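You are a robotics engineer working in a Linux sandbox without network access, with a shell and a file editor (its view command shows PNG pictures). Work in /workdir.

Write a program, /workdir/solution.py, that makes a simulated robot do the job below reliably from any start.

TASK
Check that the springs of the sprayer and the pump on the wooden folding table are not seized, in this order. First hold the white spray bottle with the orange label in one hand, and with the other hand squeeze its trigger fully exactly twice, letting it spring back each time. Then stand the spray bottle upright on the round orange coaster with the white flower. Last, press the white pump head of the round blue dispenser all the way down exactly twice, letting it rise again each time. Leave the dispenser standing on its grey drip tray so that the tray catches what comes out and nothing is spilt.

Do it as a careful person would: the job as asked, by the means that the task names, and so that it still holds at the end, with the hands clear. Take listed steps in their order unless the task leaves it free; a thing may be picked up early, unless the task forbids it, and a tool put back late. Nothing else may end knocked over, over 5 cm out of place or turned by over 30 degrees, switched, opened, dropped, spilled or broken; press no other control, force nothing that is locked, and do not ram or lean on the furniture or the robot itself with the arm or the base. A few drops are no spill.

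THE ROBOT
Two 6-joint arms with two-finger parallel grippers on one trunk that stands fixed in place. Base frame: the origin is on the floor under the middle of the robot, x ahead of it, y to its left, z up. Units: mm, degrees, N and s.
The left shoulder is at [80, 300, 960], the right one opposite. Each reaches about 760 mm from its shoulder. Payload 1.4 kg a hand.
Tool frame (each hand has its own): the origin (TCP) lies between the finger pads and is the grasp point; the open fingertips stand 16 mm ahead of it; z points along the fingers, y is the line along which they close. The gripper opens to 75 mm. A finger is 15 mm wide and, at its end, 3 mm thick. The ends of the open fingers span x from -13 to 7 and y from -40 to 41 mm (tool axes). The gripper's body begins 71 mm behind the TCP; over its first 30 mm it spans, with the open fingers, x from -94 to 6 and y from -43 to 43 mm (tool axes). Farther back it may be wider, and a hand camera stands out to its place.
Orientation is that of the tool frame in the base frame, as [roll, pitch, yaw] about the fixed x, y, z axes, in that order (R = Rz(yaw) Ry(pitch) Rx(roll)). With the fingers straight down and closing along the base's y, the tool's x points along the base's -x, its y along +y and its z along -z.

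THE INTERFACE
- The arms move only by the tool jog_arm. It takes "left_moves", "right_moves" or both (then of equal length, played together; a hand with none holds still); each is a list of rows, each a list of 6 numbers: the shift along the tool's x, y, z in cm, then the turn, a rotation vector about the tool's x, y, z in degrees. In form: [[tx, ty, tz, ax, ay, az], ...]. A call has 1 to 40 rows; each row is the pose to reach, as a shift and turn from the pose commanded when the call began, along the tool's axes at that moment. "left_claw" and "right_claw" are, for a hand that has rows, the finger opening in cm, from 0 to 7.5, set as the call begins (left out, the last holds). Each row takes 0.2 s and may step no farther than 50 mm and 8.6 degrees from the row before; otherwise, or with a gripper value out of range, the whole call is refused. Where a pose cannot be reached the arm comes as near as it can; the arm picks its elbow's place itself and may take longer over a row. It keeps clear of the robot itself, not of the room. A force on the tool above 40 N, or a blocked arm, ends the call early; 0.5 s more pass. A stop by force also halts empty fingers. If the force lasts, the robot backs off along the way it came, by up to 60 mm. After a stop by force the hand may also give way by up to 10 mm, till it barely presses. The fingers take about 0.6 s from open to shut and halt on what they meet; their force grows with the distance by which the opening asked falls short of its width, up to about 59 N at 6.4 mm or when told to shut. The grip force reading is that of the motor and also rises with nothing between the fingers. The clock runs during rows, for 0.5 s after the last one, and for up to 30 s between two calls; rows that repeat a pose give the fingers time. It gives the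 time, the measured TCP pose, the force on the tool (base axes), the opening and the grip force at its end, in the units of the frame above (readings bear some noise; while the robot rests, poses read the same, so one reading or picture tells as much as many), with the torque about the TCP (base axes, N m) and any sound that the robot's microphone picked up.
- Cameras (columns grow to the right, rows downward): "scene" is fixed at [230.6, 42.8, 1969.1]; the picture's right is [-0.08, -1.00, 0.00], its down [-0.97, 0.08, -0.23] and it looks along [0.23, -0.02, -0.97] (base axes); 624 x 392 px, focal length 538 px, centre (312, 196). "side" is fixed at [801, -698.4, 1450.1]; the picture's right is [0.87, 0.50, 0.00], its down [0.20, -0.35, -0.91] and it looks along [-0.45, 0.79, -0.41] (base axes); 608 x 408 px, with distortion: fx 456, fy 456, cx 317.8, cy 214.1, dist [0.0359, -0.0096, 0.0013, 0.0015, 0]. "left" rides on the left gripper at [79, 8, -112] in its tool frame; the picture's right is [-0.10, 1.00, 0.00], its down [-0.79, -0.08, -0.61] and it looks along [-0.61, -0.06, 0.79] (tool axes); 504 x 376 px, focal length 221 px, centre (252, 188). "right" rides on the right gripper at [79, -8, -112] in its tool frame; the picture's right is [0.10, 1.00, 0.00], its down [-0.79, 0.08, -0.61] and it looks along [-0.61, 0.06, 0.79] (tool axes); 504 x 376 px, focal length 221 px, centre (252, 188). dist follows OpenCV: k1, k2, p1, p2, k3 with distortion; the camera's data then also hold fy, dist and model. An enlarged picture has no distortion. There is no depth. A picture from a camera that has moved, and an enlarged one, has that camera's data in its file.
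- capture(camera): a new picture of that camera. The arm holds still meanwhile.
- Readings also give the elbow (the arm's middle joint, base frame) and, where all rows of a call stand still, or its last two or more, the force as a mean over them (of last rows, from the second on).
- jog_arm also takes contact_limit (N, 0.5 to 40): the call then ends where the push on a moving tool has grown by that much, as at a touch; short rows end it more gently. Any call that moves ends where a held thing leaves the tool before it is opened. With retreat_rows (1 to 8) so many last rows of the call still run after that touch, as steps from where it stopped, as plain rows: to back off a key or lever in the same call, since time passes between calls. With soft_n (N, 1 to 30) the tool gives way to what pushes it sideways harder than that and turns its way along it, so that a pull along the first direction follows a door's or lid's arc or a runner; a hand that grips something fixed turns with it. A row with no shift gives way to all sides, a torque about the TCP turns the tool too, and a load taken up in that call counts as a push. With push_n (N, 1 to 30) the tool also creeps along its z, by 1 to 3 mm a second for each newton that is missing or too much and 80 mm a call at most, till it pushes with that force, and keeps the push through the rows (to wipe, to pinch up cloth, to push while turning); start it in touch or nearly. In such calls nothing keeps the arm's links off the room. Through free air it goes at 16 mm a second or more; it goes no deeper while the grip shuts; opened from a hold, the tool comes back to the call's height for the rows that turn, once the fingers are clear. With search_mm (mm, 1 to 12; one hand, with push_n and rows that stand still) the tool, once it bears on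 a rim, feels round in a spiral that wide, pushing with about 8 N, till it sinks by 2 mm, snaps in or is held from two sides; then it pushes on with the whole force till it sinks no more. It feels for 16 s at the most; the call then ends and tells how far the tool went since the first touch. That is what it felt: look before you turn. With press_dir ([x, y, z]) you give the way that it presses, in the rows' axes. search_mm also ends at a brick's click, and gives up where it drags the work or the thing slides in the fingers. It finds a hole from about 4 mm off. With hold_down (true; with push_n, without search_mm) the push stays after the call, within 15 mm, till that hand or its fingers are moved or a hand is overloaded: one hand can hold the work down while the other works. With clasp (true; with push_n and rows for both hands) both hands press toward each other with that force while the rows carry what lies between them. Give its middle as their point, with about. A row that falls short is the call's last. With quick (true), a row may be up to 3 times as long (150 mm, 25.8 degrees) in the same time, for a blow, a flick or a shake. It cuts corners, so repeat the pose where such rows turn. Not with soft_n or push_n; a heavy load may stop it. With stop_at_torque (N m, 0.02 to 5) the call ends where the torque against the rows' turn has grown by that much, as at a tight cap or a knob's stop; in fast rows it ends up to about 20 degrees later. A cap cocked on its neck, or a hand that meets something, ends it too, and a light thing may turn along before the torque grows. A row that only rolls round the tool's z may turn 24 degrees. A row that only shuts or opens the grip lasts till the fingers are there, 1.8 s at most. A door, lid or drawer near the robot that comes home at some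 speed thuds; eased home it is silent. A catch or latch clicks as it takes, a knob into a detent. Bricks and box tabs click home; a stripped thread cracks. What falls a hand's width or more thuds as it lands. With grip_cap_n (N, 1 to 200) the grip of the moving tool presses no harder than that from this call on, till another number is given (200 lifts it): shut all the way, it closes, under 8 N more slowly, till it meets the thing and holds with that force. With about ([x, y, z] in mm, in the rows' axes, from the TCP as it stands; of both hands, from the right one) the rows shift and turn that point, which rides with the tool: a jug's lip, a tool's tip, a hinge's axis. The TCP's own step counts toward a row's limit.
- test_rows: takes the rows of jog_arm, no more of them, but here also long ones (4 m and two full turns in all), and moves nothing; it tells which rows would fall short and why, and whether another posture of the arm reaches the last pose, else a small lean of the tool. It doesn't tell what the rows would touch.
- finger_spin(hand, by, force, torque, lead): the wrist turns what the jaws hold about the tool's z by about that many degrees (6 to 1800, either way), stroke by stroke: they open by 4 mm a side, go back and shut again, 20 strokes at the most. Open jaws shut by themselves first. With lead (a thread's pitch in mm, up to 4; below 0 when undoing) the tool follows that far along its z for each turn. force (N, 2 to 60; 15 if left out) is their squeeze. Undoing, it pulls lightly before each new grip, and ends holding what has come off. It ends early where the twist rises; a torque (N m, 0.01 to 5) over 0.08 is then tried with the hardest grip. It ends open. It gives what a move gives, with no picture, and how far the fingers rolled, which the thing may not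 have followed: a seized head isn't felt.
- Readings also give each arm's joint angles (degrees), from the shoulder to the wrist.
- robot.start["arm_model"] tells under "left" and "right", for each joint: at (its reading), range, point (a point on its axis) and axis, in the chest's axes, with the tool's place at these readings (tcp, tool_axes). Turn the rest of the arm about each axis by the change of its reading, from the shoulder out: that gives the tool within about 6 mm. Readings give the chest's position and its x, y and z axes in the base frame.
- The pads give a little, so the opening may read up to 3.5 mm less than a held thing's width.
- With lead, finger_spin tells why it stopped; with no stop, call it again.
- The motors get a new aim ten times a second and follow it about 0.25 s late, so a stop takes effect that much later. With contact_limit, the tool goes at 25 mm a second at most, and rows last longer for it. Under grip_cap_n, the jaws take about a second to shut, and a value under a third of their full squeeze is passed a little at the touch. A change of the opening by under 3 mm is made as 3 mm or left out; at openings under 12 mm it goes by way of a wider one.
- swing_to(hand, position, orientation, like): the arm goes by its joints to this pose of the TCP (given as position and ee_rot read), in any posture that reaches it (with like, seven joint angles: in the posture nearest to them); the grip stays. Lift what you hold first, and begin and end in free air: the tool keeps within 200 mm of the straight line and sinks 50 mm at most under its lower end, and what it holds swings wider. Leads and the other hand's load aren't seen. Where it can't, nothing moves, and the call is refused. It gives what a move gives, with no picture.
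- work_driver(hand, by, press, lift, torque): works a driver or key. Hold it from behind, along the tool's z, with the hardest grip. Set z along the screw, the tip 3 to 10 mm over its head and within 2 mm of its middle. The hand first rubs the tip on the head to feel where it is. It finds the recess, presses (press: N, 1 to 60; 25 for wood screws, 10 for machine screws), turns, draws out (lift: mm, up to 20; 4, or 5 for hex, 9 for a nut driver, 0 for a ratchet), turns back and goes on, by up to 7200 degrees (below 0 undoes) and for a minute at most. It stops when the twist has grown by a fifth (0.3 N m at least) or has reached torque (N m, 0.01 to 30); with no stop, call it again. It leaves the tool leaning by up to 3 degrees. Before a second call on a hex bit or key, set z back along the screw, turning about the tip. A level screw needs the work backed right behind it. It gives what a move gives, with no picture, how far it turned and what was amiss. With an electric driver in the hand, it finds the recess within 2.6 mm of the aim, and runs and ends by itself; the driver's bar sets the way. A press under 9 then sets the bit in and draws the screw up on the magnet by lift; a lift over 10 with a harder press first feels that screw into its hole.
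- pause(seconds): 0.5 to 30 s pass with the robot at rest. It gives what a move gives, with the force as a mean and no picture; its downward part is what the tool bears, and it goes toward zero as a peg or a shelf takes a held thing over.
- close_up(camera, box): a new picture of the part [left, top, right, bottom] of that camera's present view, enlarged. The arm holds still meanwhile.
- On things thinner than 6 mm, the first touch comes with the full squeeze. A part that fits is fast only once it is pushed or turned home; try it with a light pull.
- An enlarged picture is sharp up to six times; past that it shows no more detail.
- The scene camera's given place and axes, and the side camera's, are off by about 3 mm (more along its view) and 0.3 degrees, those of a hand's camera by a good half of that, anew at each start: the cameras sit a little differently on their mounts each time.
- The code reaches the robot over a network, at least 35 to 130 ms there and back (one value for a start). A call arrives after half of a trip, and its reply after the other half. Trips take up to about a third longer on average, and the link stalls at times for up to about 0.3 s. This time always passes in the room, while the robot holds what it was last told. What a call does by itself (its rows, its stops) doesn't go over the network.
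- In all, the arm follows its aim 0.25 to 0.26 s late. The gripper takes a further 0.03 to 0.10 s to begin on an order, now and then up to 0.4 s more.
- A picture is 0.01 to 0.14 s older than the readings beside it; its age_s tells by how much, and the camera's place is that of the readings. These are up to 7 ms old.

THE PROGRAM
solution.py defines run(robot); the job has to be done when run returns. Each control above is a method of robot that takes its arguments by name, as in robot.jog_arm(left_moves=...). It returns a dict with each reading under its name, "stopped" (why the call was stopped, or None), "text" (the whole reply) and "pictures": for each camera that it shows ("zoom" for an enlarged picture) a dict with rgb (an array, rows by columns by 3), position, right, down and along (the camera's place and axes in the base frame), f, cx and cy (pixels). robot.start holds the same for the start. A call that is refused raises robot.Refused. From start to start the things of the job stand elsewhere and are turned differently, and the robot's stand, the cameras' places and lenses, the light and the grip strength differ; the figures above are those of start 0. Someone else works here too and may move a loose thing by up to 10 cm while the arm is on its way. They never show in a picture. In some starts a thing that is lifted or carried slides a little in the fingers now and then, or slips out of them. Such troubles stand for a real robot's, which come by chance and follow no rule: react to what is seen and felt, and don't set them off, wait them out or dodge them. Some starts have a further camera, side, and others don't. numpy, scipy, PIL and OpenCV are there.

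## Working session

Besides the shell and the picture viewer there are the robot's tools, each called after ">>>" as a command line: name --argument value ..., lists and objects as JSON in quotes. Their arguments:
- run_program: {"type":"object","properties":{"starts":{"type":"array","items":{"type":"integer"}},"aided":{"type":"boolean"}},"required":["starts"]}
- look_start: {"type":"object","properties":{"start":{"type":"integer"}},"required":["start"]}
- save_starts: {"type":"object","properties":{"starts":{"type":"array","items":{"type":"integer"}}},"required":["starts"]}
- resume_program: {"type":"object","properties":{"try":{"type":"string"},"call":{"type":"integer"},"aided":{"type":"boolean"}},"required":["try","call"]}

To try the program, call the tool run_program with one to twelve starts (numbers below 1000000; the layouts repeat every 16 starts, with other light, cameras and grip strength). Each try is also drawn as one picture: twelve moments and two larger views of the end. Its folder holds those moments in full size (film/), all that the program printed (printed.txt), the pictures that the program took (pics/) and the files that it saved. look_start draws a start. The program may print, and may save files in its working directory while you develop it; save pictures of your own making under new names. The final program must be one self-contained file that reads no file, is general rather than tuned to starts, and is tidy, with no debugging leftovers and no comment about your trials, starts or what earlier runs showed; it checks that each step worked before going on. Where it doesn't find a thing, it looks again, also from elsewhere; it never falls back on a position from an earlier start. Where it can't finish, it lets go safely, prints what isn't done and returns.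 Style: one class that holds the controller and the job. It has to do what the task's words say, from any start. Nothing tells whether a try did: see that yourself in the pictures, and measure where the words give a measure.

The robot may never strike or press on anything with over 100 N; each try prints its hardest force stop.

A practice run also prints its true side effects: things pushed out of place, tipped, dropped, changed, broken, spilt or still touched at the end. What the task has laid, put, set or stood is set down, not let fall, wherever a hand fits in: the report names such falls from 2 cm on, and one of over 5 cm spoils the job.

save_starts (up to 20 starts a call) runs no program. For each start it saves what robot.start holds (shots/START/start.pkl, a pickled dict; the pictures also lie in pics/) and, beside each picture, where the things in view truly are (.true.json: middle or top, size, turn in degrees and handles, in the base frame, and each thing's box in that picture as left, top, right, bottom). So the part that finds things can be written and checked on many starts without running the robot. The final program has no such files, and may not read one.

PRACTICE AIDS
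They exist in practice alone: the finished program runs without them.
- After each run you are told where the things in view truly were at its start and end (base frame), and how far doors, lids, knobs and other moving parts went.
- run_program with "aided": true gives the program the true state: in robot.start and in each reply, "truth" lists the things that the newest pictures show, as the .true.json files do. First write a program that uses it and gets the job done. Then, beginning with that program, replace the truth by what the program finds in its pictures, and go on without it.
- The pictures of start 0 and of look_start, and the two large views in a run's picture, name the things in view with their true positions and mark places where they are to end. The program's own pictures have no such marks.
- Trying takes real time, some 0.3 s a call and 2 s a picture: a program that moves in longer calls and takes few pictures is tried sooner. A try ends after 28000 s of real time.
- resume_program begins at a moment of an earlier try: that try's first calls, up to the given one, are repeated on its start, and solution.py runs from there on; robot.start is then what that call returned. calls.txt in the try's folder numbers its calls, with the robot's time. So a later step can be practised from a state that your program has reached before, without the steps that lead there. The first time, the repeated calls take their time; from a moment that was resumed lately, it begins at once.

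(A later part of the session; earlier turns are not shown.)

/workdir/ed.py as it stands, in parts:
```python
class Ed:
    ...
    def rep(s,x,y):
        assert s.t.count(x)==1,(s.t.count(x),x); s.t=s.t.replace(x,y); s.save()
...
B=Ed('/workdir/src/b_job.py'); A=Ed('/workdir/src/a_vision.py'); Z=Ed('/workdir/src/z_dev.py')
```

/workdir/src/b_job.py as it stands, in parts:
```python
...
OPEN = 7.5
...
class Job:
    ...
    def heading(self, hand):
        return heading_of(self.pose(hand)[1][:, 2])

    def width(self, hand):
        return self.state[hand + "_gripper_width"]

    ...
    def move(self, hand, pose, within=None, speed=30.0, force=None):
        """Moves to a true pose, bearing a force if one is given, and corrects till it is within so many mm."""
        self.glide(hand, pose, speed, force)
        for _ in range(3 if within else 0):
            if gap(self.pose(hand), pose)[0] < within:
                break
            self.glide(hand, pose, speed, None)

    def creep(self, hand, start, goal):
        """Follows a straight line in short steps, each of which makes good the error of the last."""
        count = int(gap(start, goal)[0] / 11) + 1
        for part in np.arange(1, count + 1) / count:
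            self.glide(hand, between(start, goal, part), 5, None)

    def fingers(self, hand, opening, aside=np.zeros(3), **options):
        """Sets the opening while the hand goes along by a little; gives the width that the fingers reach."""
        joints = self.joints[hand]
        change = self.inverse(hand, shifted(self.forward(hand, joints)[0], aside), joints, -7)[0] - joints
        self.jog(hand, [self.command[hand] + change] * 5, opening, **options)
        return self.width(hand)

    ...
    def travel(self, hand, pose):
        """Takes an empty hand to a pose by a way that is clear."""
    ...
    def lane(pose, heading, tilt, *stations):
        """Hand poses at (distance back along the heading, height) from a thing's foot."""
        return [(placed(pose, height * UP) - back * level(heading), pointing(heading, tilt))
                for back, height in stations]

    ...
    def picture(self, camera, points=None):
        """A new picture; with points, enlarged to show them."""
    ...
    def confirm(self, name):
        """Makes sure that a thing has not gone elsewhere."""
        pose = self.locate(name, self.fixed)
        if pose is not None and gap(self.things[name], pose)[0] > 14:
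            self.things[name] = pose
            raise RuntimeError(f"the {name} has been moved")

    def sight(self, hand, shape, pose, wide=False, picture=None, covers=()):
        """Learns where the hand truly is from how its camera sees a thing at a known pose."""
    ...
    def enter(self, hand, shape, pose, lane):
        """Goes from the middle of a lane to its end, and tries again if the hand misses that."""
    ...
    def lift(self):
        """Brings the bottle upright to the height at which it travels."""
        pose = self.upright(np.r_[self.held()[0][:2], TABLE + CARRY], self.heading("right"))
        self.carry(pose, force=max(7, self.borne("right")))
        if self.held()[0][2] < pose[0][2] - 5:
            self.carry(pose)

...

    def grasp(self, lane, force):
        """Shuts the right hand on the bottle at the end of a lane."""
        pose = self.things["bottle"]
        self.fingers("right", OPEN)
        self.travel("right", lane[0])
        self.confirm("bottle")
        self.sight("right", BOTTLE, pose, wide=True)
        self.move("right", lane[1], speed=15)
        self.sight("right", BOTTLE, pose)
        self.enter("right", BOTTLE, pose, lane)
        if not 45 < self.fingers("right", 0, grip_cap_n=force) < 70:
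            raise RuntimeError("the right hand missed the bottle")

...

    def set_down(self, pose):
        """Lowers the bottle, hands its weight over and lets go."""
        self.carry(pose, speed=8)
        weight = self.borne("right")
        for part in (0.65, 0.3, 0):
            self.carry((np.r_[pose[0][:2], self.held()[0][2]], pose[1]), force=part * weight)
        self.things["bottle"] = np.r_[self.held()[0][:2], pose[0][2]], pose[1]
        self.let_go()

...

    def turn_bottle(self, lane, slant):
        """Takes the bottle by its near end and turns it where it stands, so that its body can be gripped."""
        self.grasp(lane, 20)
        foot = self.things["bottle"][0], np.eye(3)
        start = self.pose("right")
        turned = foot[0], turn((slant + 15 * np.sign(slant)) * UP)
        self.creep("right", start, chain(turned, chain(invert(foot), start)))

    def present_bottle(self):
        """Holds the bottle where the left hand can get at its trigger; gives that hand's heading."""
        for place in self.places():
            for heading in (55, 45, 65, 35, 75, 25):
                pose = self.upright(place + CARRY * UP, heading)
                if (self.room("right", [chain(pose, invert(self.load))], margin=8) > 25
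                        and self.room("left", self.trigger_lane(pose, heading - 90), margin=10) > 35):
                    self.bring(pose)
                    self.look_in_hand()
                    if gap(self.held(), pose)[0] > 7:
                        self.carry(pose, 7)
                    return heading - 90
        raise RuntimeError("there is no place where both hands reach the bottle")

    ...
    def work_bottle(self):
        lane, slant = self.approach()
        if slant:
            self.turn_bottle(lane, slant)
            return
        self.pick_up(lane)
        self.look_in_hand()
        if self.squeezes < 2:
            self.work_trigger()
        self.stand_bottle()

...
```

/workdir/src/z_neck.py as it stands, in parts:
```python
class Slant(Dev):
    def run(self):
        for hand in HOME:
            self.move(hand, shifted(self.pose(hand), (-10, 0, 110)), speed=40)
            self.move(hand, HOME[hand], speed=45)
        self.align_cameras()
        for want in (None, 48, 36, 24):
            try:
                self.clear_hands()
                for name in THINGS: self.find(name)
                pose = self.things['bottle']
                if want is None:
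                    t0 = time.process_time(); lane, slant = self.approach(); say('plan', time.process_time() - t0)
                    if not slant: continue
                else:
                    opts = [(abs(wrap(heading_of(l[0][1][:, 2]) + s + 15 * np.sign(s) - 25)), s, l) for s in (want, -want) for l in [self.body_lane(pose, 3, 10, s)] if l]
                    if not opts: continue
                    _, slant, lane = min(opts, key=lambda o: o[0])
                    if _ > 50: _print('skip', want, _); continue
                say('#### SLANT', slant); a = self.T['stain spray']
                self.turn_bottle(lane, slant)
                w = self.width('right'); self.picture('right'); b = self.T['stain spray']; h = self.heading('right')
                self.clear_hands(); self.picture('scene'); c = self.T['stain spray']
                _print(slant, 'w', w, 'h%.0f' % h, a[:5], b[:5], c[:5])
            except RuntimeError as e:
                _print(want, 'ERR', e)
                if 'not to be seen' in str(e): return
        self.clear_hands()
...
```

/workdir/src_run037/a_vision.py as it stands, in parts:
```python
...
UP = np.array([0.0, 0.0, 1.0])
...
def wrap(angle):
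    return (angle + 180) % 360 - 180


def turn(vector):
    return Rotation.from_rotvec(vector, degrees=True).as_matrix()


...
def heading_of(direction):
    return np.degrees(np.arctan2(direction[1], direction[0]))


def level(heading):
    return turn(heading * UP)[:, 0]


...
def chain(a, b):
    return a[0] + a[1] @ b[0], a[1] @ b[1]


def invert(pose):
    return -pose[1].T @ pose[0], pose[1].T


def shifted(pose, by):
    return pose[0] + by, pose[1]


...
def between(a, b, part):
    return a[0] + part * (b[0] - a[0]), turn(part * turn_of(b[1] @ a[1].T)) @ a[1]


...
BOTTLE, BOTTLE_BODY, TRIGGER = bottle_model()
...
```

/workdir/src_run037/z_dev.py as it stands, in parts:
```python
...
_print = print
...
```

>>> run_program --starts '[8,10,1,14]' --aided true

```text
start 8: the program ran to its end; ended at 56 s after 48 calls; force stops 0; side effects: none; picture: runs/043_start8/film.png
truly, at the start (base frame, mm): stain spray middle [638.0, 5.0, 1015.0], turned 135.0 degrees; stain spray trigger middle [663.0, -21.0, 1105.0], turned to -0.0 degrees (shut 0.0, open 20.0); orange felt coaster with transfer middle [585.0, -251.0, 882.0], turned -31.0 degrees; detergent pump middle [720.0, 217.0, 1076.0], slid to -0.0 (shut 0.0, open 18.0); blue washcloth middle [643.0, -502.0, 883.0], its own corners [[536.0, -405.0, 883.0], [544.0, -603.0, 883.0], [743.0, -595.0, 884.0], [735.0, -398.0, 884.0]], 100% lying open; odds and ends tray middle [720.0, 215.0, 895.0], turned 90.0 degrees; detergent dispenser middle [720.0, 240.0, 980.0], turned 0.0 degrees; spare pacs drawer middle [747.0, -420.0, 750.0], slid to 0.0 (shut 0.0, open 336.0); stain kit drawer middle [747.0, 460.0, 750.0], slid to 0.0 (shut 0.0, open 336.0); kitchen scale tare button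 middle [814.0, -245.0, 899.0], slid to -0.0 (shut 0.0, open 2.0); stain brush middle [820.0, 380.0, 897.0], turned -80.0 degrees
truly, at the end (base frame, mm): stain spray middle [648.0, 10.0, 1015.0], turned -163.0 degrees; stain spray trigger middle [683.0, 21.0, 1105.0], turned to -0.0 degrees (shut 0.0, open 20.0); orange felt coaster with transfer middle [585.0, -251.0, 882.0], turned -31.0 degrees; detergent pump middle [720.0, 217.0, 1076.0], slid to -0.0 (shut 0.0, open 18.0); blue washcloth middle [643.0, -502.0, 883.0], its own corners [[536.0, -405.0, 883.0], [544.0, -603.0, 883.0], [743.0, -595.0, 884.0], [735.0, -398.0, 884.0]], 100% lying open; detergent dispenser middle [720.0, 240.0, 980.0], turned 0.0 degrees
truly, parts that move: stain spray trigger turns from 0 (shut) to 20 (open) degrees: -0 at the start, -0 to -0 on the way, -0 at the end; detergent pump slides from 0 (shut) to 18 (open) mm: -0 at the start, -0 to -0 on the way, -0 at the end; spare pacs drawer slides from 0 (shut) to 336 (open) mm: 0 at the start, 0 to 0 on the way, 0 at the end; stain kit drawer slides from 0 (shut) to 336 (open) mm: 0 at the start, 0 to 0 on the way, 0 at the end; kitchen scale tare button slides from 0 (shut) to 2 (open) mm: -0 at the start, -0 to -0 on the way, -0 at the end; sock drawer slides from 0 (shut) to 336 (open) mm: -0 at the start, -0 to -0 on the way, -0 at the end
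28 w 52.4 h25 [638.0, 5.0, 1015.0, 135.0, 0] [648.0, 10.0, 1015.0, -163.0, 0] [648.0, 10.0, 1015.0, -163.0, 0]
skip 48 102.34553929831861
skip 36 78.31071814569191
skip 24 54.31018487018096

start 10: the program ran to its end; ended at 90 s after 66 calls; force stops 0; side effects: none; picture: runs/043_start10/film.png
truly, at the start (base frame, mm): stain spray middle [601.0, -11.0, 1015.0], turned 103.0 degrees; stain spray trigger middle [609.0, -47.0, 1105.0], turned to -0.0 degrees (shut 0.0, open 20.0); orange felt coaster with transfer middle [503.0, -258.0, 882.0], turned -23.0 degrees; detergent pump middle [579.0, 177.0, 1076.0], slid to -0.0 (shut 0.0, open 18.0); odds and ends tray middle [579.0, 175.0, 895.0], turned 90.0 degrees; detergent dispenser middle [579.0, 200.0, 980.0], turned 0.0 degrees; kitchen scale tare button middle [673.0, -285.0, 899.0], slid to -0.0 (shut 0.0, open 2.0); stain brush middle [679.0, 340.0, 897.0], turned -80.0 degrees; stain kit drawer middle [647.0, 360.0, 750.0], slid to 0.0 (shut 0.0, open 336.0); blue washcloth middle [543.0, -602.0, 883.0], its own corners [[436.0, -505.0, 883.0], [444.0, -703.0, 883.0], [643.0, -695.0, 884.0], [635.0, -498.0, 884.0]], 100% lying open; sponge middle [679.0, 470.0, 896.0]; spare pacs drawer middle [647.0, -520.0, 750.0], slid to 0.0 (shut 0.0, open 336.0); sock drawer middle [647.0, -80.0, 750.0], slid to -0.0 (shut 0.0, open 336.0); kitchen scale middle [759.0, -230.0, 889.0], turned -90.0 degrees; brass door key middle [835.0, 345.0, 881.0], turned -70.0 degrees; dosing cup middle [789.0, 510.0, 910.0], turned -90.0 degrees
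truly, at the end (base frame, mm): stain spray middle [616.0, -3.0, 1015.0], turned 9.0 degrees; stain spray trigger middle [580.0, -8.0, 1105.0], turned to -0.0 degrees (shut 0.0, open 20.0); orange felt coaster with transfer middle [503.0, -258.0, 882.0], turned -23.0 degrees; detergent pump middle [579.0, 177.0, 1076.0], slid to -0.0 (shut 0.0, open 18.0); detergent dispenser middle [579.0, 200.0, 980.0], turned 0.0 degrees; odds and ends tray middle [579.0, 175.0, 895.0], turned 90.0 degrees; kitchen scale tare button middle [673.0, -285.0, 899.0], slid to -0.0 (shut 0.0, open 2.0); stain brush middle [679.0, 340.0, 897.0], turned -80.0 degrees; blue washcloth middle [543.0, -602.0, 883.0], its own corners [[436.0, -505.0, 883.0], [444.0, -703.0, 883.0], [643.0, -695.0, 884.0], [635.0, -498.0, 884.0]], 100% lying open; sponge middle [679.0, 470.0, 896.0]
truly, parts that move: stain spray trigger turns from 0 (shut) to 20 (open) degrees: -0 at the start, -0 to -0 on the way, -0 at the end; detergent pump slides from 0 (shut) to 18 (open) mm: -0 at the start, -0 to -0 on the way, -0 at the end; kitchen scale tare button slides from 0 (shut) to 2 (open) mm: -0 at the start, -0 to -0 on the way, -0 at the end; stain kit drawer slides from 0 (shut) to 336 (open) mm: 0 at the start, 0 to 0 on the way, 0 at the end; spare pacs drawer slides from 0 (shut) to 336 (open) mm: 0 at the start, 0 to 0 on the way, 0 at the end; sock drawer slides from 0 (shut) to 336 (open) mm: -0 at the start, -0 to -0 on the way, -0 at the end; clothes peg leg turns from 0 (shut) to 22 (open) degrees: -0 at the start, -0 to -0 on the way, -0 at the end; clothes peg leg turns from 0 (shut) to 22 (open) degrees: -0 at the start, -0 to -0 on the way, -0 at the end
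-24 w 56.3 h41 [601.0, -11.0, 1015.0, 103.0, 0] [607.0, -6.0, 1015.0, 58.0, 0] [608.0, -6.0, 1015.0, 58.0, 0]
skip 48 78.41433347362633
skip 36 54.438387441637616
-24 w 55.9 h-5 [608.0, -6.0, 1015.0, 58.0, 0] [616.0, -3.0, 1015.0, 9.0, 0] [616.0, -3.0, 1015.0, 9.0, 0]

start 1: the program ran to its end; ended at 91 s after 65 calls; force stops 0; side effects: none; picture: runs/043_start1/film.png
truly, at the start (base frame, mm): stain spray middle [634.0, -95.0, 1015.0], turned 94.0 degrees; stain spray trigger middle [637.0, -132.0, 1105.0], turned to -0.0 degrees (shut 0.0, open 20.0); orange felt coaster with transfer middle [491.0, -368.0, 882.0], turned -165.0 degrees; detergent pump middle [620.0, 144.0, 1076.0], slid to -0.0 (shut 0.0, open 18.0); detergent dispenser middle [620.0, 167.0, 980.0], turned 0.0 degrees; odds and ends tray middle [620.0, 142.0, 895.0], turned 90.0 degrees; stain kit drawer middle [647.0, 360.0, 750.0], slid to 0.0 (shut 0.0, open 336.0); kitchen scale tare button middle [714.0, -318.0, 899.0], slid to -0.0 (shut 0.0, open 2.0); stain brush middle [720.0, 307.0, 897.0], turned -80.0 degrees; blue washcloth middle [543.0, -602.0, 883.0], its own corners [[436.0, -505.0, 883.0], [444.0, -703.0, 883.0], [643.0, -695.0, 884.0], [635.0, -498.0, 884.0]], 100% lying open; sponge middle [720.0, 437.0, 896.0]; spare pacs drawer middle [647.0, -520.0, 750.0], slid to 0.0 (shut 0.0, open 336.0); sock drawer middle [647.0, -80.0, 750.0], slid to -0.0 (shut 0.0, open 336.0); kitchen scale middle [800.0, -263.0, 889.0], turned -90.0 degrees; brass door key middle [835.0, 345.0, 881.0], turned -70.0 degrees
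truly, at the end (base frame, mm): stain spray middle [649.0, -88.0, 1015.0], turned -4.0 degrees; stain spray trigger middle [612.0, -86.0, 1105.0], turned to -0.0 degrees (shut 0.0, open 20.0); orange felt coaster with transfer middle [491.0, -368.0, 882.0], turned -165.0 degrees; detergent pump middle [620.0, 144.0, 1076.0], slid to -0.0 (shut 0.0, open 18.0); detergent dispenser middle [620.0, 167.0, 980.0], turned 0.0 degrees; blue washcloth middle [543.0, -602.0, 883.0], its own corners [[436.0, -505.0, 883.0], [444.0, -703.0, 883.0], [643.0, -695.0, 884.0], [635.0, -498.0, 884.0]], 100% lying open; odds and ends tray middle [620.0, 142.0, 895.0], turned 90.0 degrees; kitchen scale tare button middle [714.0, -318.0, 899.0], slid to -0.0 (shut 0.0, open 2.0); stain brush middle [720.0, 307.0, 897.0], turned -80.0 degrees; sponge middle [720.0, 437.0, 896.0]
truly, parts that move: stain spray trigger turns from 0 (shut) to 20 (open) degrees: -0 at the start, -0 to -0 on the way, -0 at the end; detergent pump slides from 0 (shut) to 18 (open) mm: -0 at the start, -0 to -0 on the way, -0 at the end; stain kit drawer slides from 0 (shut) to 336 (open) mm: 0 at the start, 0 to 0 on the way, 0 at the end; kitchen scale tare button slides from 0 (shut) to 2 (open) mm: -0 at the start, -0 to -0 on the way, -0 at the end; spare pacs drawer slides from 0 (shut) to 336 (open) mm: 0 at the start, 0 to 0 on the way, 0 at the end; sock drawer slides from 0 (shut) to 336 (open) mm: -0 at the start, -0 to -0 on the way, -0 at the end; clothes peg leg turns from 0 (shut) to 22 (open) degrees: -0 at the start, -0 to -0 on the way, -0 at the end; clothes peg leg turns from 0 (shut) to 22 (open) degrees: -0 at the start, -0 to -0 on the way, -0 at the end
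-24 w 56.8 h32 [634.0, -95.0, 1015.0, 94.0, 0] [640.0, -90.0, 1015.0, 46.0, 0] [640.0, -90.0, 1015.0, 46.0, 0]
skip 48 90.35673936146941
skip 36 66.30192716365553
-24 w 56.3 h-17 [640.0, -90.0, 1015.0, 46.0, 0] [648.0, -91.0, 1015.0, -4.0, 1] [649.0, -88.0, 1015.0, -4.0, 0]

start 14: the program ran to its end; ended at 86 s after 65 calls; force stops 0; side effects: none; picture: runs/043_start14/film.png
truly, at the start (base frame, mm): stain spray middle [489.0, -67.0, 1015.0], turned -47.0 degrees; stain spray trigger middle [464.0, -40.0, 1105.0], turned to -0.0 degrees (shut 0.0, open 20.0); orange felt coaster with transfer middle [473.0, -247.0, 882.0], turned -152.0 degrees; detergent pump middle [576.0, 127.0, 1076.0], slid to -0.0 (shut 0.0, open 18.0); detergent dispenser middle [576.0, 150.0, 980.0], turned 0.0 degrees; odds and ends tray middle [576.0, 125.0, 895.0], turned 90.0 degrees; kitchen scale tare button middle [670.0, -335.0, 899.0], slid to -0.0 (shut 0.0, open 2.0); stain brush middle [676.0, 290.0, 897.0], turned -80.0 degrees; stain kit drawer middle [647.0, 310.0, 750.0], slid to 0.0 (shut 0.0, open 336.0); sponge middle [676.0, 420.0, 896.0]; sock drawer middle [647.0, -130.0, 750.0], slid to -0.0 (shut 0.0, open 336.0); kitchen scale middle [756.0, -280.0, 889.0], turned -90.0 degrees; blue washcloth middle [543.0, -652.0, 883.0], its own corners [[436.0, -555.0, 883.0], [444.0, -753.0, 883.0], [643.0, -745.0, 884.0], [635.0, -548.0, 884.0]], 100% lying open; spare pacs drawer middle [647.0, -570.0, 750.0], slid to 0.0 (shut 0.0, open 336.0); dosing cup middle [786.0, 460.0, 910.0], turned -90.0 degrees; brass door key middle [835.0, 295.0, 881.0], turned -70.0 degrees
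truly, at the end (base frame, mm): stain spray middle [501.0, -65.0, 1015.0], turned 47.0 degrees; stain spray trigger middle [477.0, -92.0, 1105.0], turned to -0.0 degrees (shut 0.0, open 20.0); orange felt coaster with transfer middle [473.0, -247.0, 882.0], turned -152.0 degrees; detergent pump middle [576.0, 127.0, 1076.0], slid to -0.0 (shut 0.0, open 18.0); detergent dispenser middle [576.0, 150.0, 980.0], turned 0.0 degrees; kitchen scale tare button middle [670.0, -335.0, 899.0], slid to -0.0 (shut 0.0, open 2.0); odds and ends tray middle [576.0, 125.0, 895.0], turned 90.0 degrees; stain brush middle [676.0, 290.0, 897.0], turned -80.0 degrees; sponge middle [676.0, 420.0, 896.0]; blue washcloth middle [543.0, -652.0, 883.0], its own corners [[436.0, -555.0, 883.0], [444.0, -753.0, 883.0], [643.0, -745.0, 884.0], [635.0, -548.0, 884.0]], 100% lying open
truly, parts that move: stain spray trigger turns from 0 (shut) to 20 (open) degrees: -0 at the start, -0 to -0 on the way, -0 at the end; detergent pump slides from 0 (shut) to 18 (open) mm: -0 at the start, -0 to -0 on the way, -0 at the end; kitchen scale tare button slides from 0 (shut) to 2 (open) mm: -0 at the start, -0 to -0 on the way, -0 at the end; stain kit drawer slides from 0 (shut) to 336 (open) mm: 0 at the start, 0 to 0 on the way, 0 at the end; sock drawer slides from 0 (shut) to 336 (open) mm: -0 at the start, -0 to -0 on the way, -0 at the end; spare pacs drawer slides from 0 (shut) to 336 (open) mm: 0 at the start, 0 to 0 on the way, 0 at the end
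24 w 57.4 h16 [489.0, -67.0, 1015.0, -47.0, 0] [495.0, -66.0, 1015.0, 0.0, 0] [495.0, -66.0, 1015.0, 0.0, 0]
skip 48 86.09755390494223
skip 36 62.09827941966094
24 w 57.3 h62 [495.0, -66.0, 1015.0, 0.0, 0] [501.0, -65.0, 1015.0, 47.0, 0] [501.0, -65.0, 1015.0, 47.0, 0]
```

```bash
cd /workdir && python3 - <<'EOF'
t=open('src/z_neck.py').read()
t=t.replace("for want in (None, 48, 36, 24):","first = {638: 48, 634: 44, 601: 36, 489: 40}[int(self.T['stain spray'][0])]\n        for want in (first, None, 36, None):")
t=t.replace("if _ > 50:","if _ > 55:")
t=t.replace("_print(want, 'ERR', e)","self.picture('right'); _print(want, 'ERR', e, self.width('right'), self.T['stain spray'])")
open('src/z_neck.py','w').write(t)
EOF
cat src/a_vision.py src/b_job.py src/z_dev.py src/z_neck.py > solution.py; grep -h "^plan" runs/043*/dev.txt;  grep -v "fit#" runs/043_start8/dev.txt | sed -n '/SLANT/,$p' | cut -c1-130
```

```text
plan 0.2495423699999999
plan 0.22390417200000012
plan 0.1878551850000001
plan 0.21681325499999993
#### SLANT 28
 15  13.7 R fingers<grasp [340.7, -339.9, 1126.5] h-0 t18.5 b0.1 F [0, 0, 2] w 75.1 0.0  
 16  16.8 R travel<grasp [478.2, 60.7, 1003.6] h-17 t22.9 b-0.5 F [-5, -11, -2] w 75.1 0.0  
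 19  20.3 R grasp<turn_bottle [544.2, 35.7, 936.4] h-18 t24.0 b0.8 F [-6, -6, 0] w 75.1 0.1  
 21  21.8 R creep<enter [558.6, 38.2, 946.8] h-17 t22.6 b0.1 F [-5, -6, 0] w 75.1 0.1  
 22  22.9 R creep<enter [563.8, 33.7, 945.2] h-18 t23.2 b0.4 F [-8, -10, -1] w 75.1 0.0  
 23  24.1 R creep<enter [573.3, 30.7, 944.8] h-18 t22.8 b0.2 F [-5, -6, 0] w 75.1 0.1  
 24  25.0 R creep<enter [581.7, 28.0, 939.0] h-18 t22.9 b-0.0 F [-7, -6, 0] w 75.1 0.1  
 25  26.0 R creep<enter [591.8, 26.3, 940.2] h-18 t23.1 b0.2 F [-5, -5, -1] w 75.1 0.1  
 26  26.9 R creep<enter [600.1, 23.0, 939.1] h-18 t23.0 b0.3 F [-6, -6, -1] w 75.1 0.1  
 27  27.9 R creep<enter [609.2, 20.6, 938.8] h-18 t22.9 b0.3 F [-8, -7, 0] w 75.1 0.1  
 28  31.0 R fingers<grasp [609.1, 20.7, 936.4] h-18 t22.8 b-0.0 F [-8, -6, 0] w 56.4 16.0  
        TRUE stain spray [644.0, 5.0, 1015.0, 144.0, 0]
 29  35.2 R creep<turn_bottle [608.4, 13.2, 935.7] h-4 t22.7 b0.0 F [6, 5, 0] w 55.8 16.3  
        TRUE stain spray [648.0, 6.0, 1015.0, 160.0, 0]
 30  39.9 R creep<turn_bottle [607.6, 4.9, 934.5] h11 t23.0 b0.1 F [2, 3, 0] w 54.7 16.1  
        TRUE stain spray [649.0, 8.0, 1015.0, 176.0, 0]
 31  44.1 R creep<turn_bottle [605.4, -3.0, 934.6] h25 t22.8 b-0.0 F [7, 4, 0] w 52.4 16.2  
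        TRUE stain spray [649.0, 10.0, 1015.0, -163.0, 0]
=== CLEAR
 33  46.3 R fingers<clear_hands [605.5, -3.8, 933.5] h25 t22.9 b-0.1 F [0, 0, 0] w 75.1 0.0  
 34  48.3 R withdraw<clear_hands [518.3, -45.3, 940.1] h24 t22.9 b0.2 F [5, 2, -2] w 75.1 0.1  
 35  50.9 R travel<withdraw [337.2, -340.0, 1116.6] h-0 t20.1 b0.1 F [0, 1, -4] w 75.1 0.2  
=== CLEAR
=== CLEAR
=== CLEAR
=== CLEAR
```

>>> run_program --starts '[8,10,1,14]' --aided true

```text
start 8: the program ran to its end; ended at 82 s after 64 calls; force stops 0; side effects: none; picture: runs/044_start8/film.png
truly, at the start (base frame, mm): stain spray middle [638.0, 5.0, 1015.0], turned 135.0 degrees; stain spray trigger middle [663.0, -21.0, 1105.0], turned to -0.0 degrees (shut 0.0, open 20.0); orange felt coaster with transfer middle [585.0, -251.0, 882.0], turned -31.0 degrees; detergent pump middle [720.0, 217.0, 1076.0], slid to -0.0 (shut 0.0, open 18.0); blue washcloth middle [643.0, -502.0, 883.0], its own corners [[536.0, -405.0, 883.0], [544.0, -603.0, 883.0], [743.0, -595.0, 884.0], [735.0, -398.0, 884.0]], 100% lying open; odds and ends tray middle [720.0, 215.0, 895.0], turned 90.0 degrees; detergent dispenser middle [720.0, 240.0, 980.0], turned 0.0 degrees; spare pacs drawer middle [747.0, -420.0, 750.0], slid to 0.0 (shut 0.0, open 336.0); stain kit drawer middle [747.0, 460.0, 750.0], slid to 0.0 (shut 0.0, open 336.0); kitchen scale tare button middle [814.0, -245.0, 899.0], slid to -0.0 (shut 0.0, open 2.0); stain brush middle [820.0, 380.0, 897.0], turned -80.0 degrees
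truly, at the end (base frame, mm): stain spray middle [664.0, 9.0, 1015.0], turned -162.0 degrees; stain spray trigger middle [699.0, 20.0, 1105.0], turned to -0.0 degrees (shut 0.0, open 20.0); orange felt coaster with transfer middle [585.0, -251.0, 882.0], turned -31.0 degrees; detergent pump middle [720.0, 217.0, 1076.0], slid to -0.0 (shut 0.0, open 18.0); blue washcloth middle [643.0, -502.0, 883.0], its own corners [[536.0, -405.0, 883.0], [544.0, -603.0, 883.0], [743.0, -595.0, 884.0], [735.0, -398.0, 884.0]], 100% lying open; detergent dispenser middle [720.0, 240.0, 980.0], turned 0.0 degrees
truly, parts that move: stain spray trigger turns from 0 (shut) to 20 (open) degrees: -0 at the start, -0 to -0 on the way, -0 at the end; detergent pump slides from 0 (shut) to 18 (open) mm: -0 at the start, -0 to -0 on the way, -0 at the end; spare pacs drawer slides from 0 (shut) to 336 (open) mm: 0 at the start, 0 to 0 on the way, 0 at the end; stain kit drawer slides from 0 (shut) to 336 (open) mm: 0 at the start, 0 to 0 on the way, 0 at the end; kitchen scale tare button slides from 0 (shut) to 2 (open) mm: -0 at the start, -0 to -0 on the way, -0 at the end; sock drawer slides from 0 (shut) to 336 (open) mm: -0 at the start, -0 to -0 on the way, -0 at the end
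48 ERR the right hand missed the bottle 0.0 [654.0, 5.0, 1015.0, 136.0, 0, None]
28 w 52.4 h26 [654.0, 5.0, 1015.0, 136.0, 0] [664.0, 10.0, 1015.0, -162.0, 1] [664.0, 9.0, 1015.0, -162.0, 0]
skip 36 79.37238785372716

start 10: the program ran to its end; ended at 82 s after 63 calls; force stops 0; side effects: none; picture: runs/044_start10/film.png
truly, at the start (base frame, mm): stain spray middle [601.0, -11.0, 1015.0], turned 103.0 degrees; stain spray trigger middle [609.0, -47.0, 1105.0], turned to -0.0 degrees (shut 0.0, open 20.0); orange felt coaster with transfer middle [503.0, -258.0, 882.0], turned -23.0 degrees; detergent pump middle [579.0, 177.0, 1076.0], slid to -0.0 (shut 0.0, open 18.0); odds and ends tray middle [579.0, 175.0, 895.0], turned 90.0 degrees; detergent dispenser middle [579.0, 200.0, 980.0], turned 0.0 degrees; kitchen scale tare button middle [673.0, -285.0, 899.0], slid to -0.0 (shut 0.0, open 2.0); stain brush middle [679.0, 340.0, 897.0], turned -80.0 degrees; stain kit drawer middle [647.0, 360.0, 750.0], slid to 0.0 (shut 0.0, open 336.0); blue washcloth middle [543.0, -602.0, 883.0], its own corners [[436.0, -505.0, 883.0], [444.0, -703.0, 883.0], [643.0, -695.0, 884.0], [635.0, -498.0, 884.0]], 100% lying open; sponge middle [679.0, 470.0, 896.0]; spare pacs drawer middle [647.0, -520.0, 750.0], slid to 0.0 (shut 0.0, open 336.0); sock drawer middle [647.0, -80.0, 750.0], slid to -0.0 (shut 0.0, open 336.0); kitchen scale middle [759.0, -230.0, 889.0], turned -90.0 degrees; brass door key middle [835.0, 345.0, 881.0], turned -70.0 degrees; dosing cup middle [789.0, 510.0, 910.0], turned -90.0 degrees
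truly, at the end (base frame, mm): stain spray middle [643.0, 17.0, 1015.0], turned 32.0 degrees; stain spray trigger middle [612.0, -2.0, 1105.0], turned to -0.0 degrees (shut 0.0, open 20.0); orange felt coaster with transfer middle [503.0, -258.0, 882.0], turned -23.0 degrees; detergent pump middle [579.0, 177.0, 1076.0], slid to -0.0 (shut 0.0, open 18.0); detergent dispenser middle [579.0, 200.0, 980.0], turned 0.0 degrees; odds and ends tray middle [579.0, 175.0, 895.0], turned 90.0 degrees; kitchen scale tare button middle [673.0, -285.0, 899.0], slid to -0.0 (shut 0.0, open 2.0); blue washcloth middle [543.0, -602.0, 883.0], its own corners [[436.0, -505.0, 883.0], [444.0, -703.0, 883.0], [643.0, -695.0, 884.0], [635.0, -498.0, 884.0]], 100% lying open; stain brush middle [679.0, 340.0, 897.0], turned -80.0 degrees; sponge middle [679.0, 470.0, 896.0]
truly, parts that move: stain spray trigger turns from 0 (shut) to 20 (open) degrees: -0 at the start, -0 to -0 on the way, -0 at the end; detergent pump slides from 0 (shut) to 18 (open) mm: -0 at the start, -0 to -0 on the way, -0 at the end; kitchen scale tare button slides from 0 (shut) to 2 (open) mm: -0 at the start, -0 to -0 on the way, -0 at the end; stain kit drawer slides from 0 (shut) to 336 (open) mm: 0 at the start, 0 to 0 on the way, 0 at the end; spare pacs drawer slides from 0 (shut) to 336 (open) mm: 0 at the start, 0 to 0 on the way, 0 at the end; sock drawer slides from 0 (shut) to 336 (open) mm: -0 at the start, -0 to -0 on the way, -0 at the end; clothes peg leg turns from 0 (shut) to 22 (open) degrees: -0 at the start, -0 to -0 on the way, -0 at the end; clothes peg leg turns from 0 (shut) to 22 (open) degrees: -0 at the start, -0 to -0 on the way, -0 at the end
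36 ERR the right arm was stopped: stopped in row 10 (right hand): the held thing left the tool; the commanded pose is now the measured one 18.2 [615.0, 7.0, 1015.0, 80.0, 0, None]
36 ERR the right arm was stopped: stopped in row 19 (right hand): the held thing left the tool; the commanded pose is now the measured one 24.8 [642.0, 17.0, 1015.0, 31.0, 0, None]

start 1: the program ran to its end; ended at 80 s after 61 calls; force stops 0; side effects: none; picture: runs/044_start1/film.png
truly, at the start (base frame, mm): stain spray middle [634.0, -95.0, 1015.0], turned 94.0 degrees; stain spray trigger middle [637.0, -132.0, 1105.0], turned to -0.0 degrees (shut 0.0, open 20.0); orange felt coaster with transfer middle [491.0, -368.0, 882.0], turned -165.0 degrees; detergent pump middle [620.0, 144.0, 1076.0], slid to -0.0 (shut 0.0, open 18.0); detergent dispenser middle [620.0, 167.0, 980.0], turned 0.0 degrees; odds and ends tray middle [620.0, 142.0, 895.0], turned 90.0 degrees; stain kit drawer middle [647.0, 360.0, 750.0], slid to 0.0 (shut 0.0, open 336.0); kitchen scale tare button middle [714.0, -318.0, 899.0], slid to -0.0 (shut 0.0, open 2.0); stain brush middle [720.0, 307.0, 897.0], turned -80.0 degrees; blue washcloth middle [543.0, -602.0, 883.0], its own corners [[436.0, -505.0, 883.0], [444.0, -703.0, 883.0], [643.0, -695.0, 884.0], [635.0, -498.0, 884.0]], 100% lying open; sponge middle [720.0, 437.0, 896.0]; spare pacs drawer middle [647.0, -520.0, 750.0], slid to 0.0 (shut 0.0, open 336.0); sock drawer middle [647.0, -80.0, 750.0], slid to -0.0 (shut 0.0, open 336.0); kitchen scale middle [800.0, -263.0, 889.0], turned -90.0 degrees; brass door key middle [835.0, 345.0, 881.0], turned -70.0 degrees
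truly, at the end (base frame, mm): stain spray middle [656.0, -73.0, 1015.0], turned 48.0 degrees; stain spray trigger middle [631.0, -100.0, 1105.0], turned to -0.0 degrees (shut 0.0, open 20.0); orange felt coaster with transfer middle [491.0, -368.0, 882.0], turned -165.0 degrees; detergent pump middle [620.0, 144.0, 1076.0], slid to -0.0 (shut 0.0, open 18.0); detergent dispenser middle [620.0, 167.0, 980.0], turned 0.0 degrees; odds and ends tray middle [620.0, 142.0, 895.0], turned 90.0 degrees; blue washcloth middle [543.0, -602.0, 883.0], its own corners [[436.0, -505.0, 883.0], [444.0, -703.0, 883.0], [643.0, -695.0, 884.0], [635.0, -498.0, 884.0]], 100% lying open; kitchen scale tare button middle [714.0, -318.0, 899.0], slid to -0.0 (shut 0.0, open 2.0); stain brush middle [720.0, 307.0, 897.0], turned -80.0 degrees; sponge middle [720.0, 437.0, 896.0]
truly, parts that move: stain spray trigger turns from 0 (shut) to 20 (open) degrees: -0 at the start, -0 to -0 on the way, -0 at the end; detergent pump slides from 0 (shut) to 18 (open) mm: -0 at the start, -0 to -0 on the way, -0 at the end; stain kit drawer slides from 0 (shut) to 336 (open) mm: 0 at the start, 0 to 0 on the way, 0 at the end; kitchen scale tare button slides from 0 (shut) to 2 (open) mm: -0 at the start, -0 to -0 on the way, -0 at the end; spare pacs drawer slides from 0 (shut) to 336 (open) mm: 0 at the start, 0 to 0 on the way, 0 at the end; sock drawer slides from 0 (shut) to 336 (open) mm: -0 at the start, -0 to -0 on the way, -0 at the end; clothes peg leg turns from 0 (shut) to 22 (open) degrees: -0 at the start, -0 to -0 on the way, -0 at the end; clothes peg leg turns from 0 (shut) to 22 (open) degrees: -0 at the start, -0 to -0 on the way, -0 at the end
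44 ERR the right hand missed the bottle 0.0 [650.0, -79.0, 1015.0, 91.0, 0, None]
-20 w 57.2 h36 [650.0, -79.0, 1015.0, 91.0, 0] [656.0, -73.0, 1015.0, 48.0, 0] [656.0, -73.0, 1015.0, 48.0, 0]
skip 36 64.378628404353

start 14: the program ran to its end; ended at 58 s after 48 calls; force stops 0; side effects: none; picture: runs/044_start14/film.png
truly, at the start (base frame, mm): stain spray middle [489.0, -67.0, 1015.0], turned -47.0 degrees; stain spray trigger middle [464.0, -40.0, 1105.0], turned to -0.0 degrees (shut 0.0, open 20.0); orange felt coaster with transfer middle [473.0, -247.0, 882.0], turned -152.0 degrees; detergent pump middle [576.0, 127.0, 1076.0], slid to -0.0 (shut 0.0, open 18.0); detergent dispenser middle [576.0, 150.0, 980.0], turned 0.0 degrees; odds and ends tray middle [576.0, 125.0, 895.0], turned 90.0 degrees; kitchen scale tare button middle [670.0, -335.0, 899.0], slid to -0.0 (shut 0.0, open 2.0); stain brush middle [676.0, 290.0, 897.0], turned -80.0 degrees; stain kit drawer middle [647.0, 310.0, 750.0], slid to 0.0 (shut 0.0, open 336.0); sponge middle [676.0, 420.0, 896.0]; sock drawer middle [647.0, -130.0, 750.0], slid to -0.0 (shut 0.0, open 336.0); kitchen scale middle [756.0, -280.0, 889.0], turned -90.0 degrees; blue washcloth middle [543.0, -652.0, 883.0], its own corners [[436.0, -555.0, 883.0], [444.0, -753.0, 883.0], [643.0, -745.0, 884.0], [635.0, -548.0, 884.0]], 100% lying open; spare pacs drawer middle [647.0, -570.0, 750.0], slid to 0.0 (shut 0.0, open 336.0); dosing cup middle [786.0, 460.0, 910.0], turned -90.0 degrees; brass door key middle [835.0, 295.0, 881.0], turned -70.0 degrees
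truly, at the end (base frame, mm): stain spray middle [504.0, -60.0, 1015.0], turned 32.0 degrees; stain spray trigger middle [473.0, -79.0, 1105.0], turned to -0.0 degrees (shut 0.0, open 20.0); orange felt coaster with transfer middle [473.0, -247.0, 882.0], turned -152.0 degrees; detergent pump middle [576.0, 127.0, 1076.0], slid to -0.0 (shut 0.0, open 18.0); detergent dispenser middle [576.0, 150.0, 980.0], turned 0.0 degrees; kitchen scale tare button middle [670.0, -335.0, 899.0], slid to -0.0 (shut 0.0, open 2.0); odds and ends tray middle [576.0, 125.0, 895.0], turned 90.0 degrees; stain brush middle [676.0, 290.0, 897.0], turned -80.0 degrees; sponge middle [676.0, 420.0, 896.0]; blue washcloth middle [543.0, -652.0, 883.0], its own corners [[436.0, -555.0, 883.0], [444.0, -753.0, 883.0], [643.0, -745.0, 884.0], [635.0, -548.0, 884.0]], 100% lying open
truly, parts that move: stain spray trigger turns from 0 (shut) to 20 (open) degrees: -0 at the start, -0 to -0 on the way, -0 at the end; detergent pump slides from 0 (shut) to 18 (open) mm: -0 at the start, -0 to -0 on the way, -0 at the end; kitchen scale tare button slides from 0 (shut) to 2 (open) mm: -0 at the start, -0 to -0 on the way, -0 at the end; stain kit drawer slides from 0 (shut) to 336 (open) mm: 0 at the start, 0 to 0 on the way, 0 at the end; sock drawer slides from 0 (shut) to 336 (open) mm: -0 at the start, -0 to -0 on the way, -0 at the end; spare pacs drawer slides from 0 (shut) to 336 (open) mm: 0 at the start, 0 to 0 on the way, 0 at the end
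40 w 47.4 h46 [489.0, -67.0, 1015.0, -47.0, 0] [504.0, -60.0, 1015.0, 32.0, 0] [504.0, -60.0, 1015.0, 32.0, 0]
skip 36 80.13334037572969
```

```bash
cd /workdir && python3 - <<'EOF'
from ed import *
B.between('    def grasp(self, lane, force):', '    def set_down(self, pose):', '''    def reach_bottle(self, lane):
        """Takes the open right hand to the end of a lane."""
        pose = self.things["bottle"]
        self.fingers("right", OPEN)
        self.travel("right", lane[0])
        self.confirm("bottle")
        self.sight("right", BOTTLE, pose, wide=True)
        self.move("right", lane[1], speed=15)
        self.sight("right", BOTTLE, pose)
        self.enter("right", BOTTLE, pose, lane)

    def grasp(self, force):
        if not 48 < self.fingers("right", 0, grip_cap_n=force) < 64:
            raise RuntimeError("the right hand missed the bottle")

    def pick_up(self):
        self.grasp(50)
        self.grip = chain(invert(self.things["bottle"]), self.pose("right"))
        self.load = invert(self.grip)
        self.lift()

''')
B.between('    def turn_bottle(self, lane, slant):', '    def present_bottle(self):', '''    def turn_bottle(self, slant):
        """Turns the bottle where it stands, by its near end, so that its body can be gripped."""
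        way, foot = np.sign(slant), self.things["bottle"][0]
        if abs(slant) > 28:  # a grip would squeeze it out, so one finger pushes
            start = self.pose("right")
            self.creep("right", start, shifted(start, -40 * way * level(self.heading("right") + 90)))
        else:
            self.grasp(20)
            start, rotation = self.pose("right"), turn((slant + 15 * way) * UP)
            self.creep("right", start, chain((foot - rotation @ foot, rotation), start))

''')
B.rep('''        if slant:
            self.turn_bottle(lane, slant)
            return
        self.pick_up(lane)
''','''        self.reach_bottle(lane)
        if slant:
            self.turn_bottle(slant)
            return
        self.pick_up()
''')
t=open('src/z_neck.py').read()
t=t.replace("self.turn_bottle(lane, slant)","self.reach_bottle(lane); self.turn_bottle(slant)")
t=t.replace("for want in (first, None, 36, None):","for want in (first, None, 32, 48):")
t=t.replace("wrap(heading_of(l[0][1][:, 2]) + s + 15 * np.sign(s) - 25)","wrap(heading_of(l[0][1][:, 2]) - 25)")
open('src/z_neck.py','w').write(t)
EOF
./mk.sh; cat src/a_vision.py src/b_job.py src/z_dev.py src/z_neck.py > solution.py
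```

```text
(no output)
```

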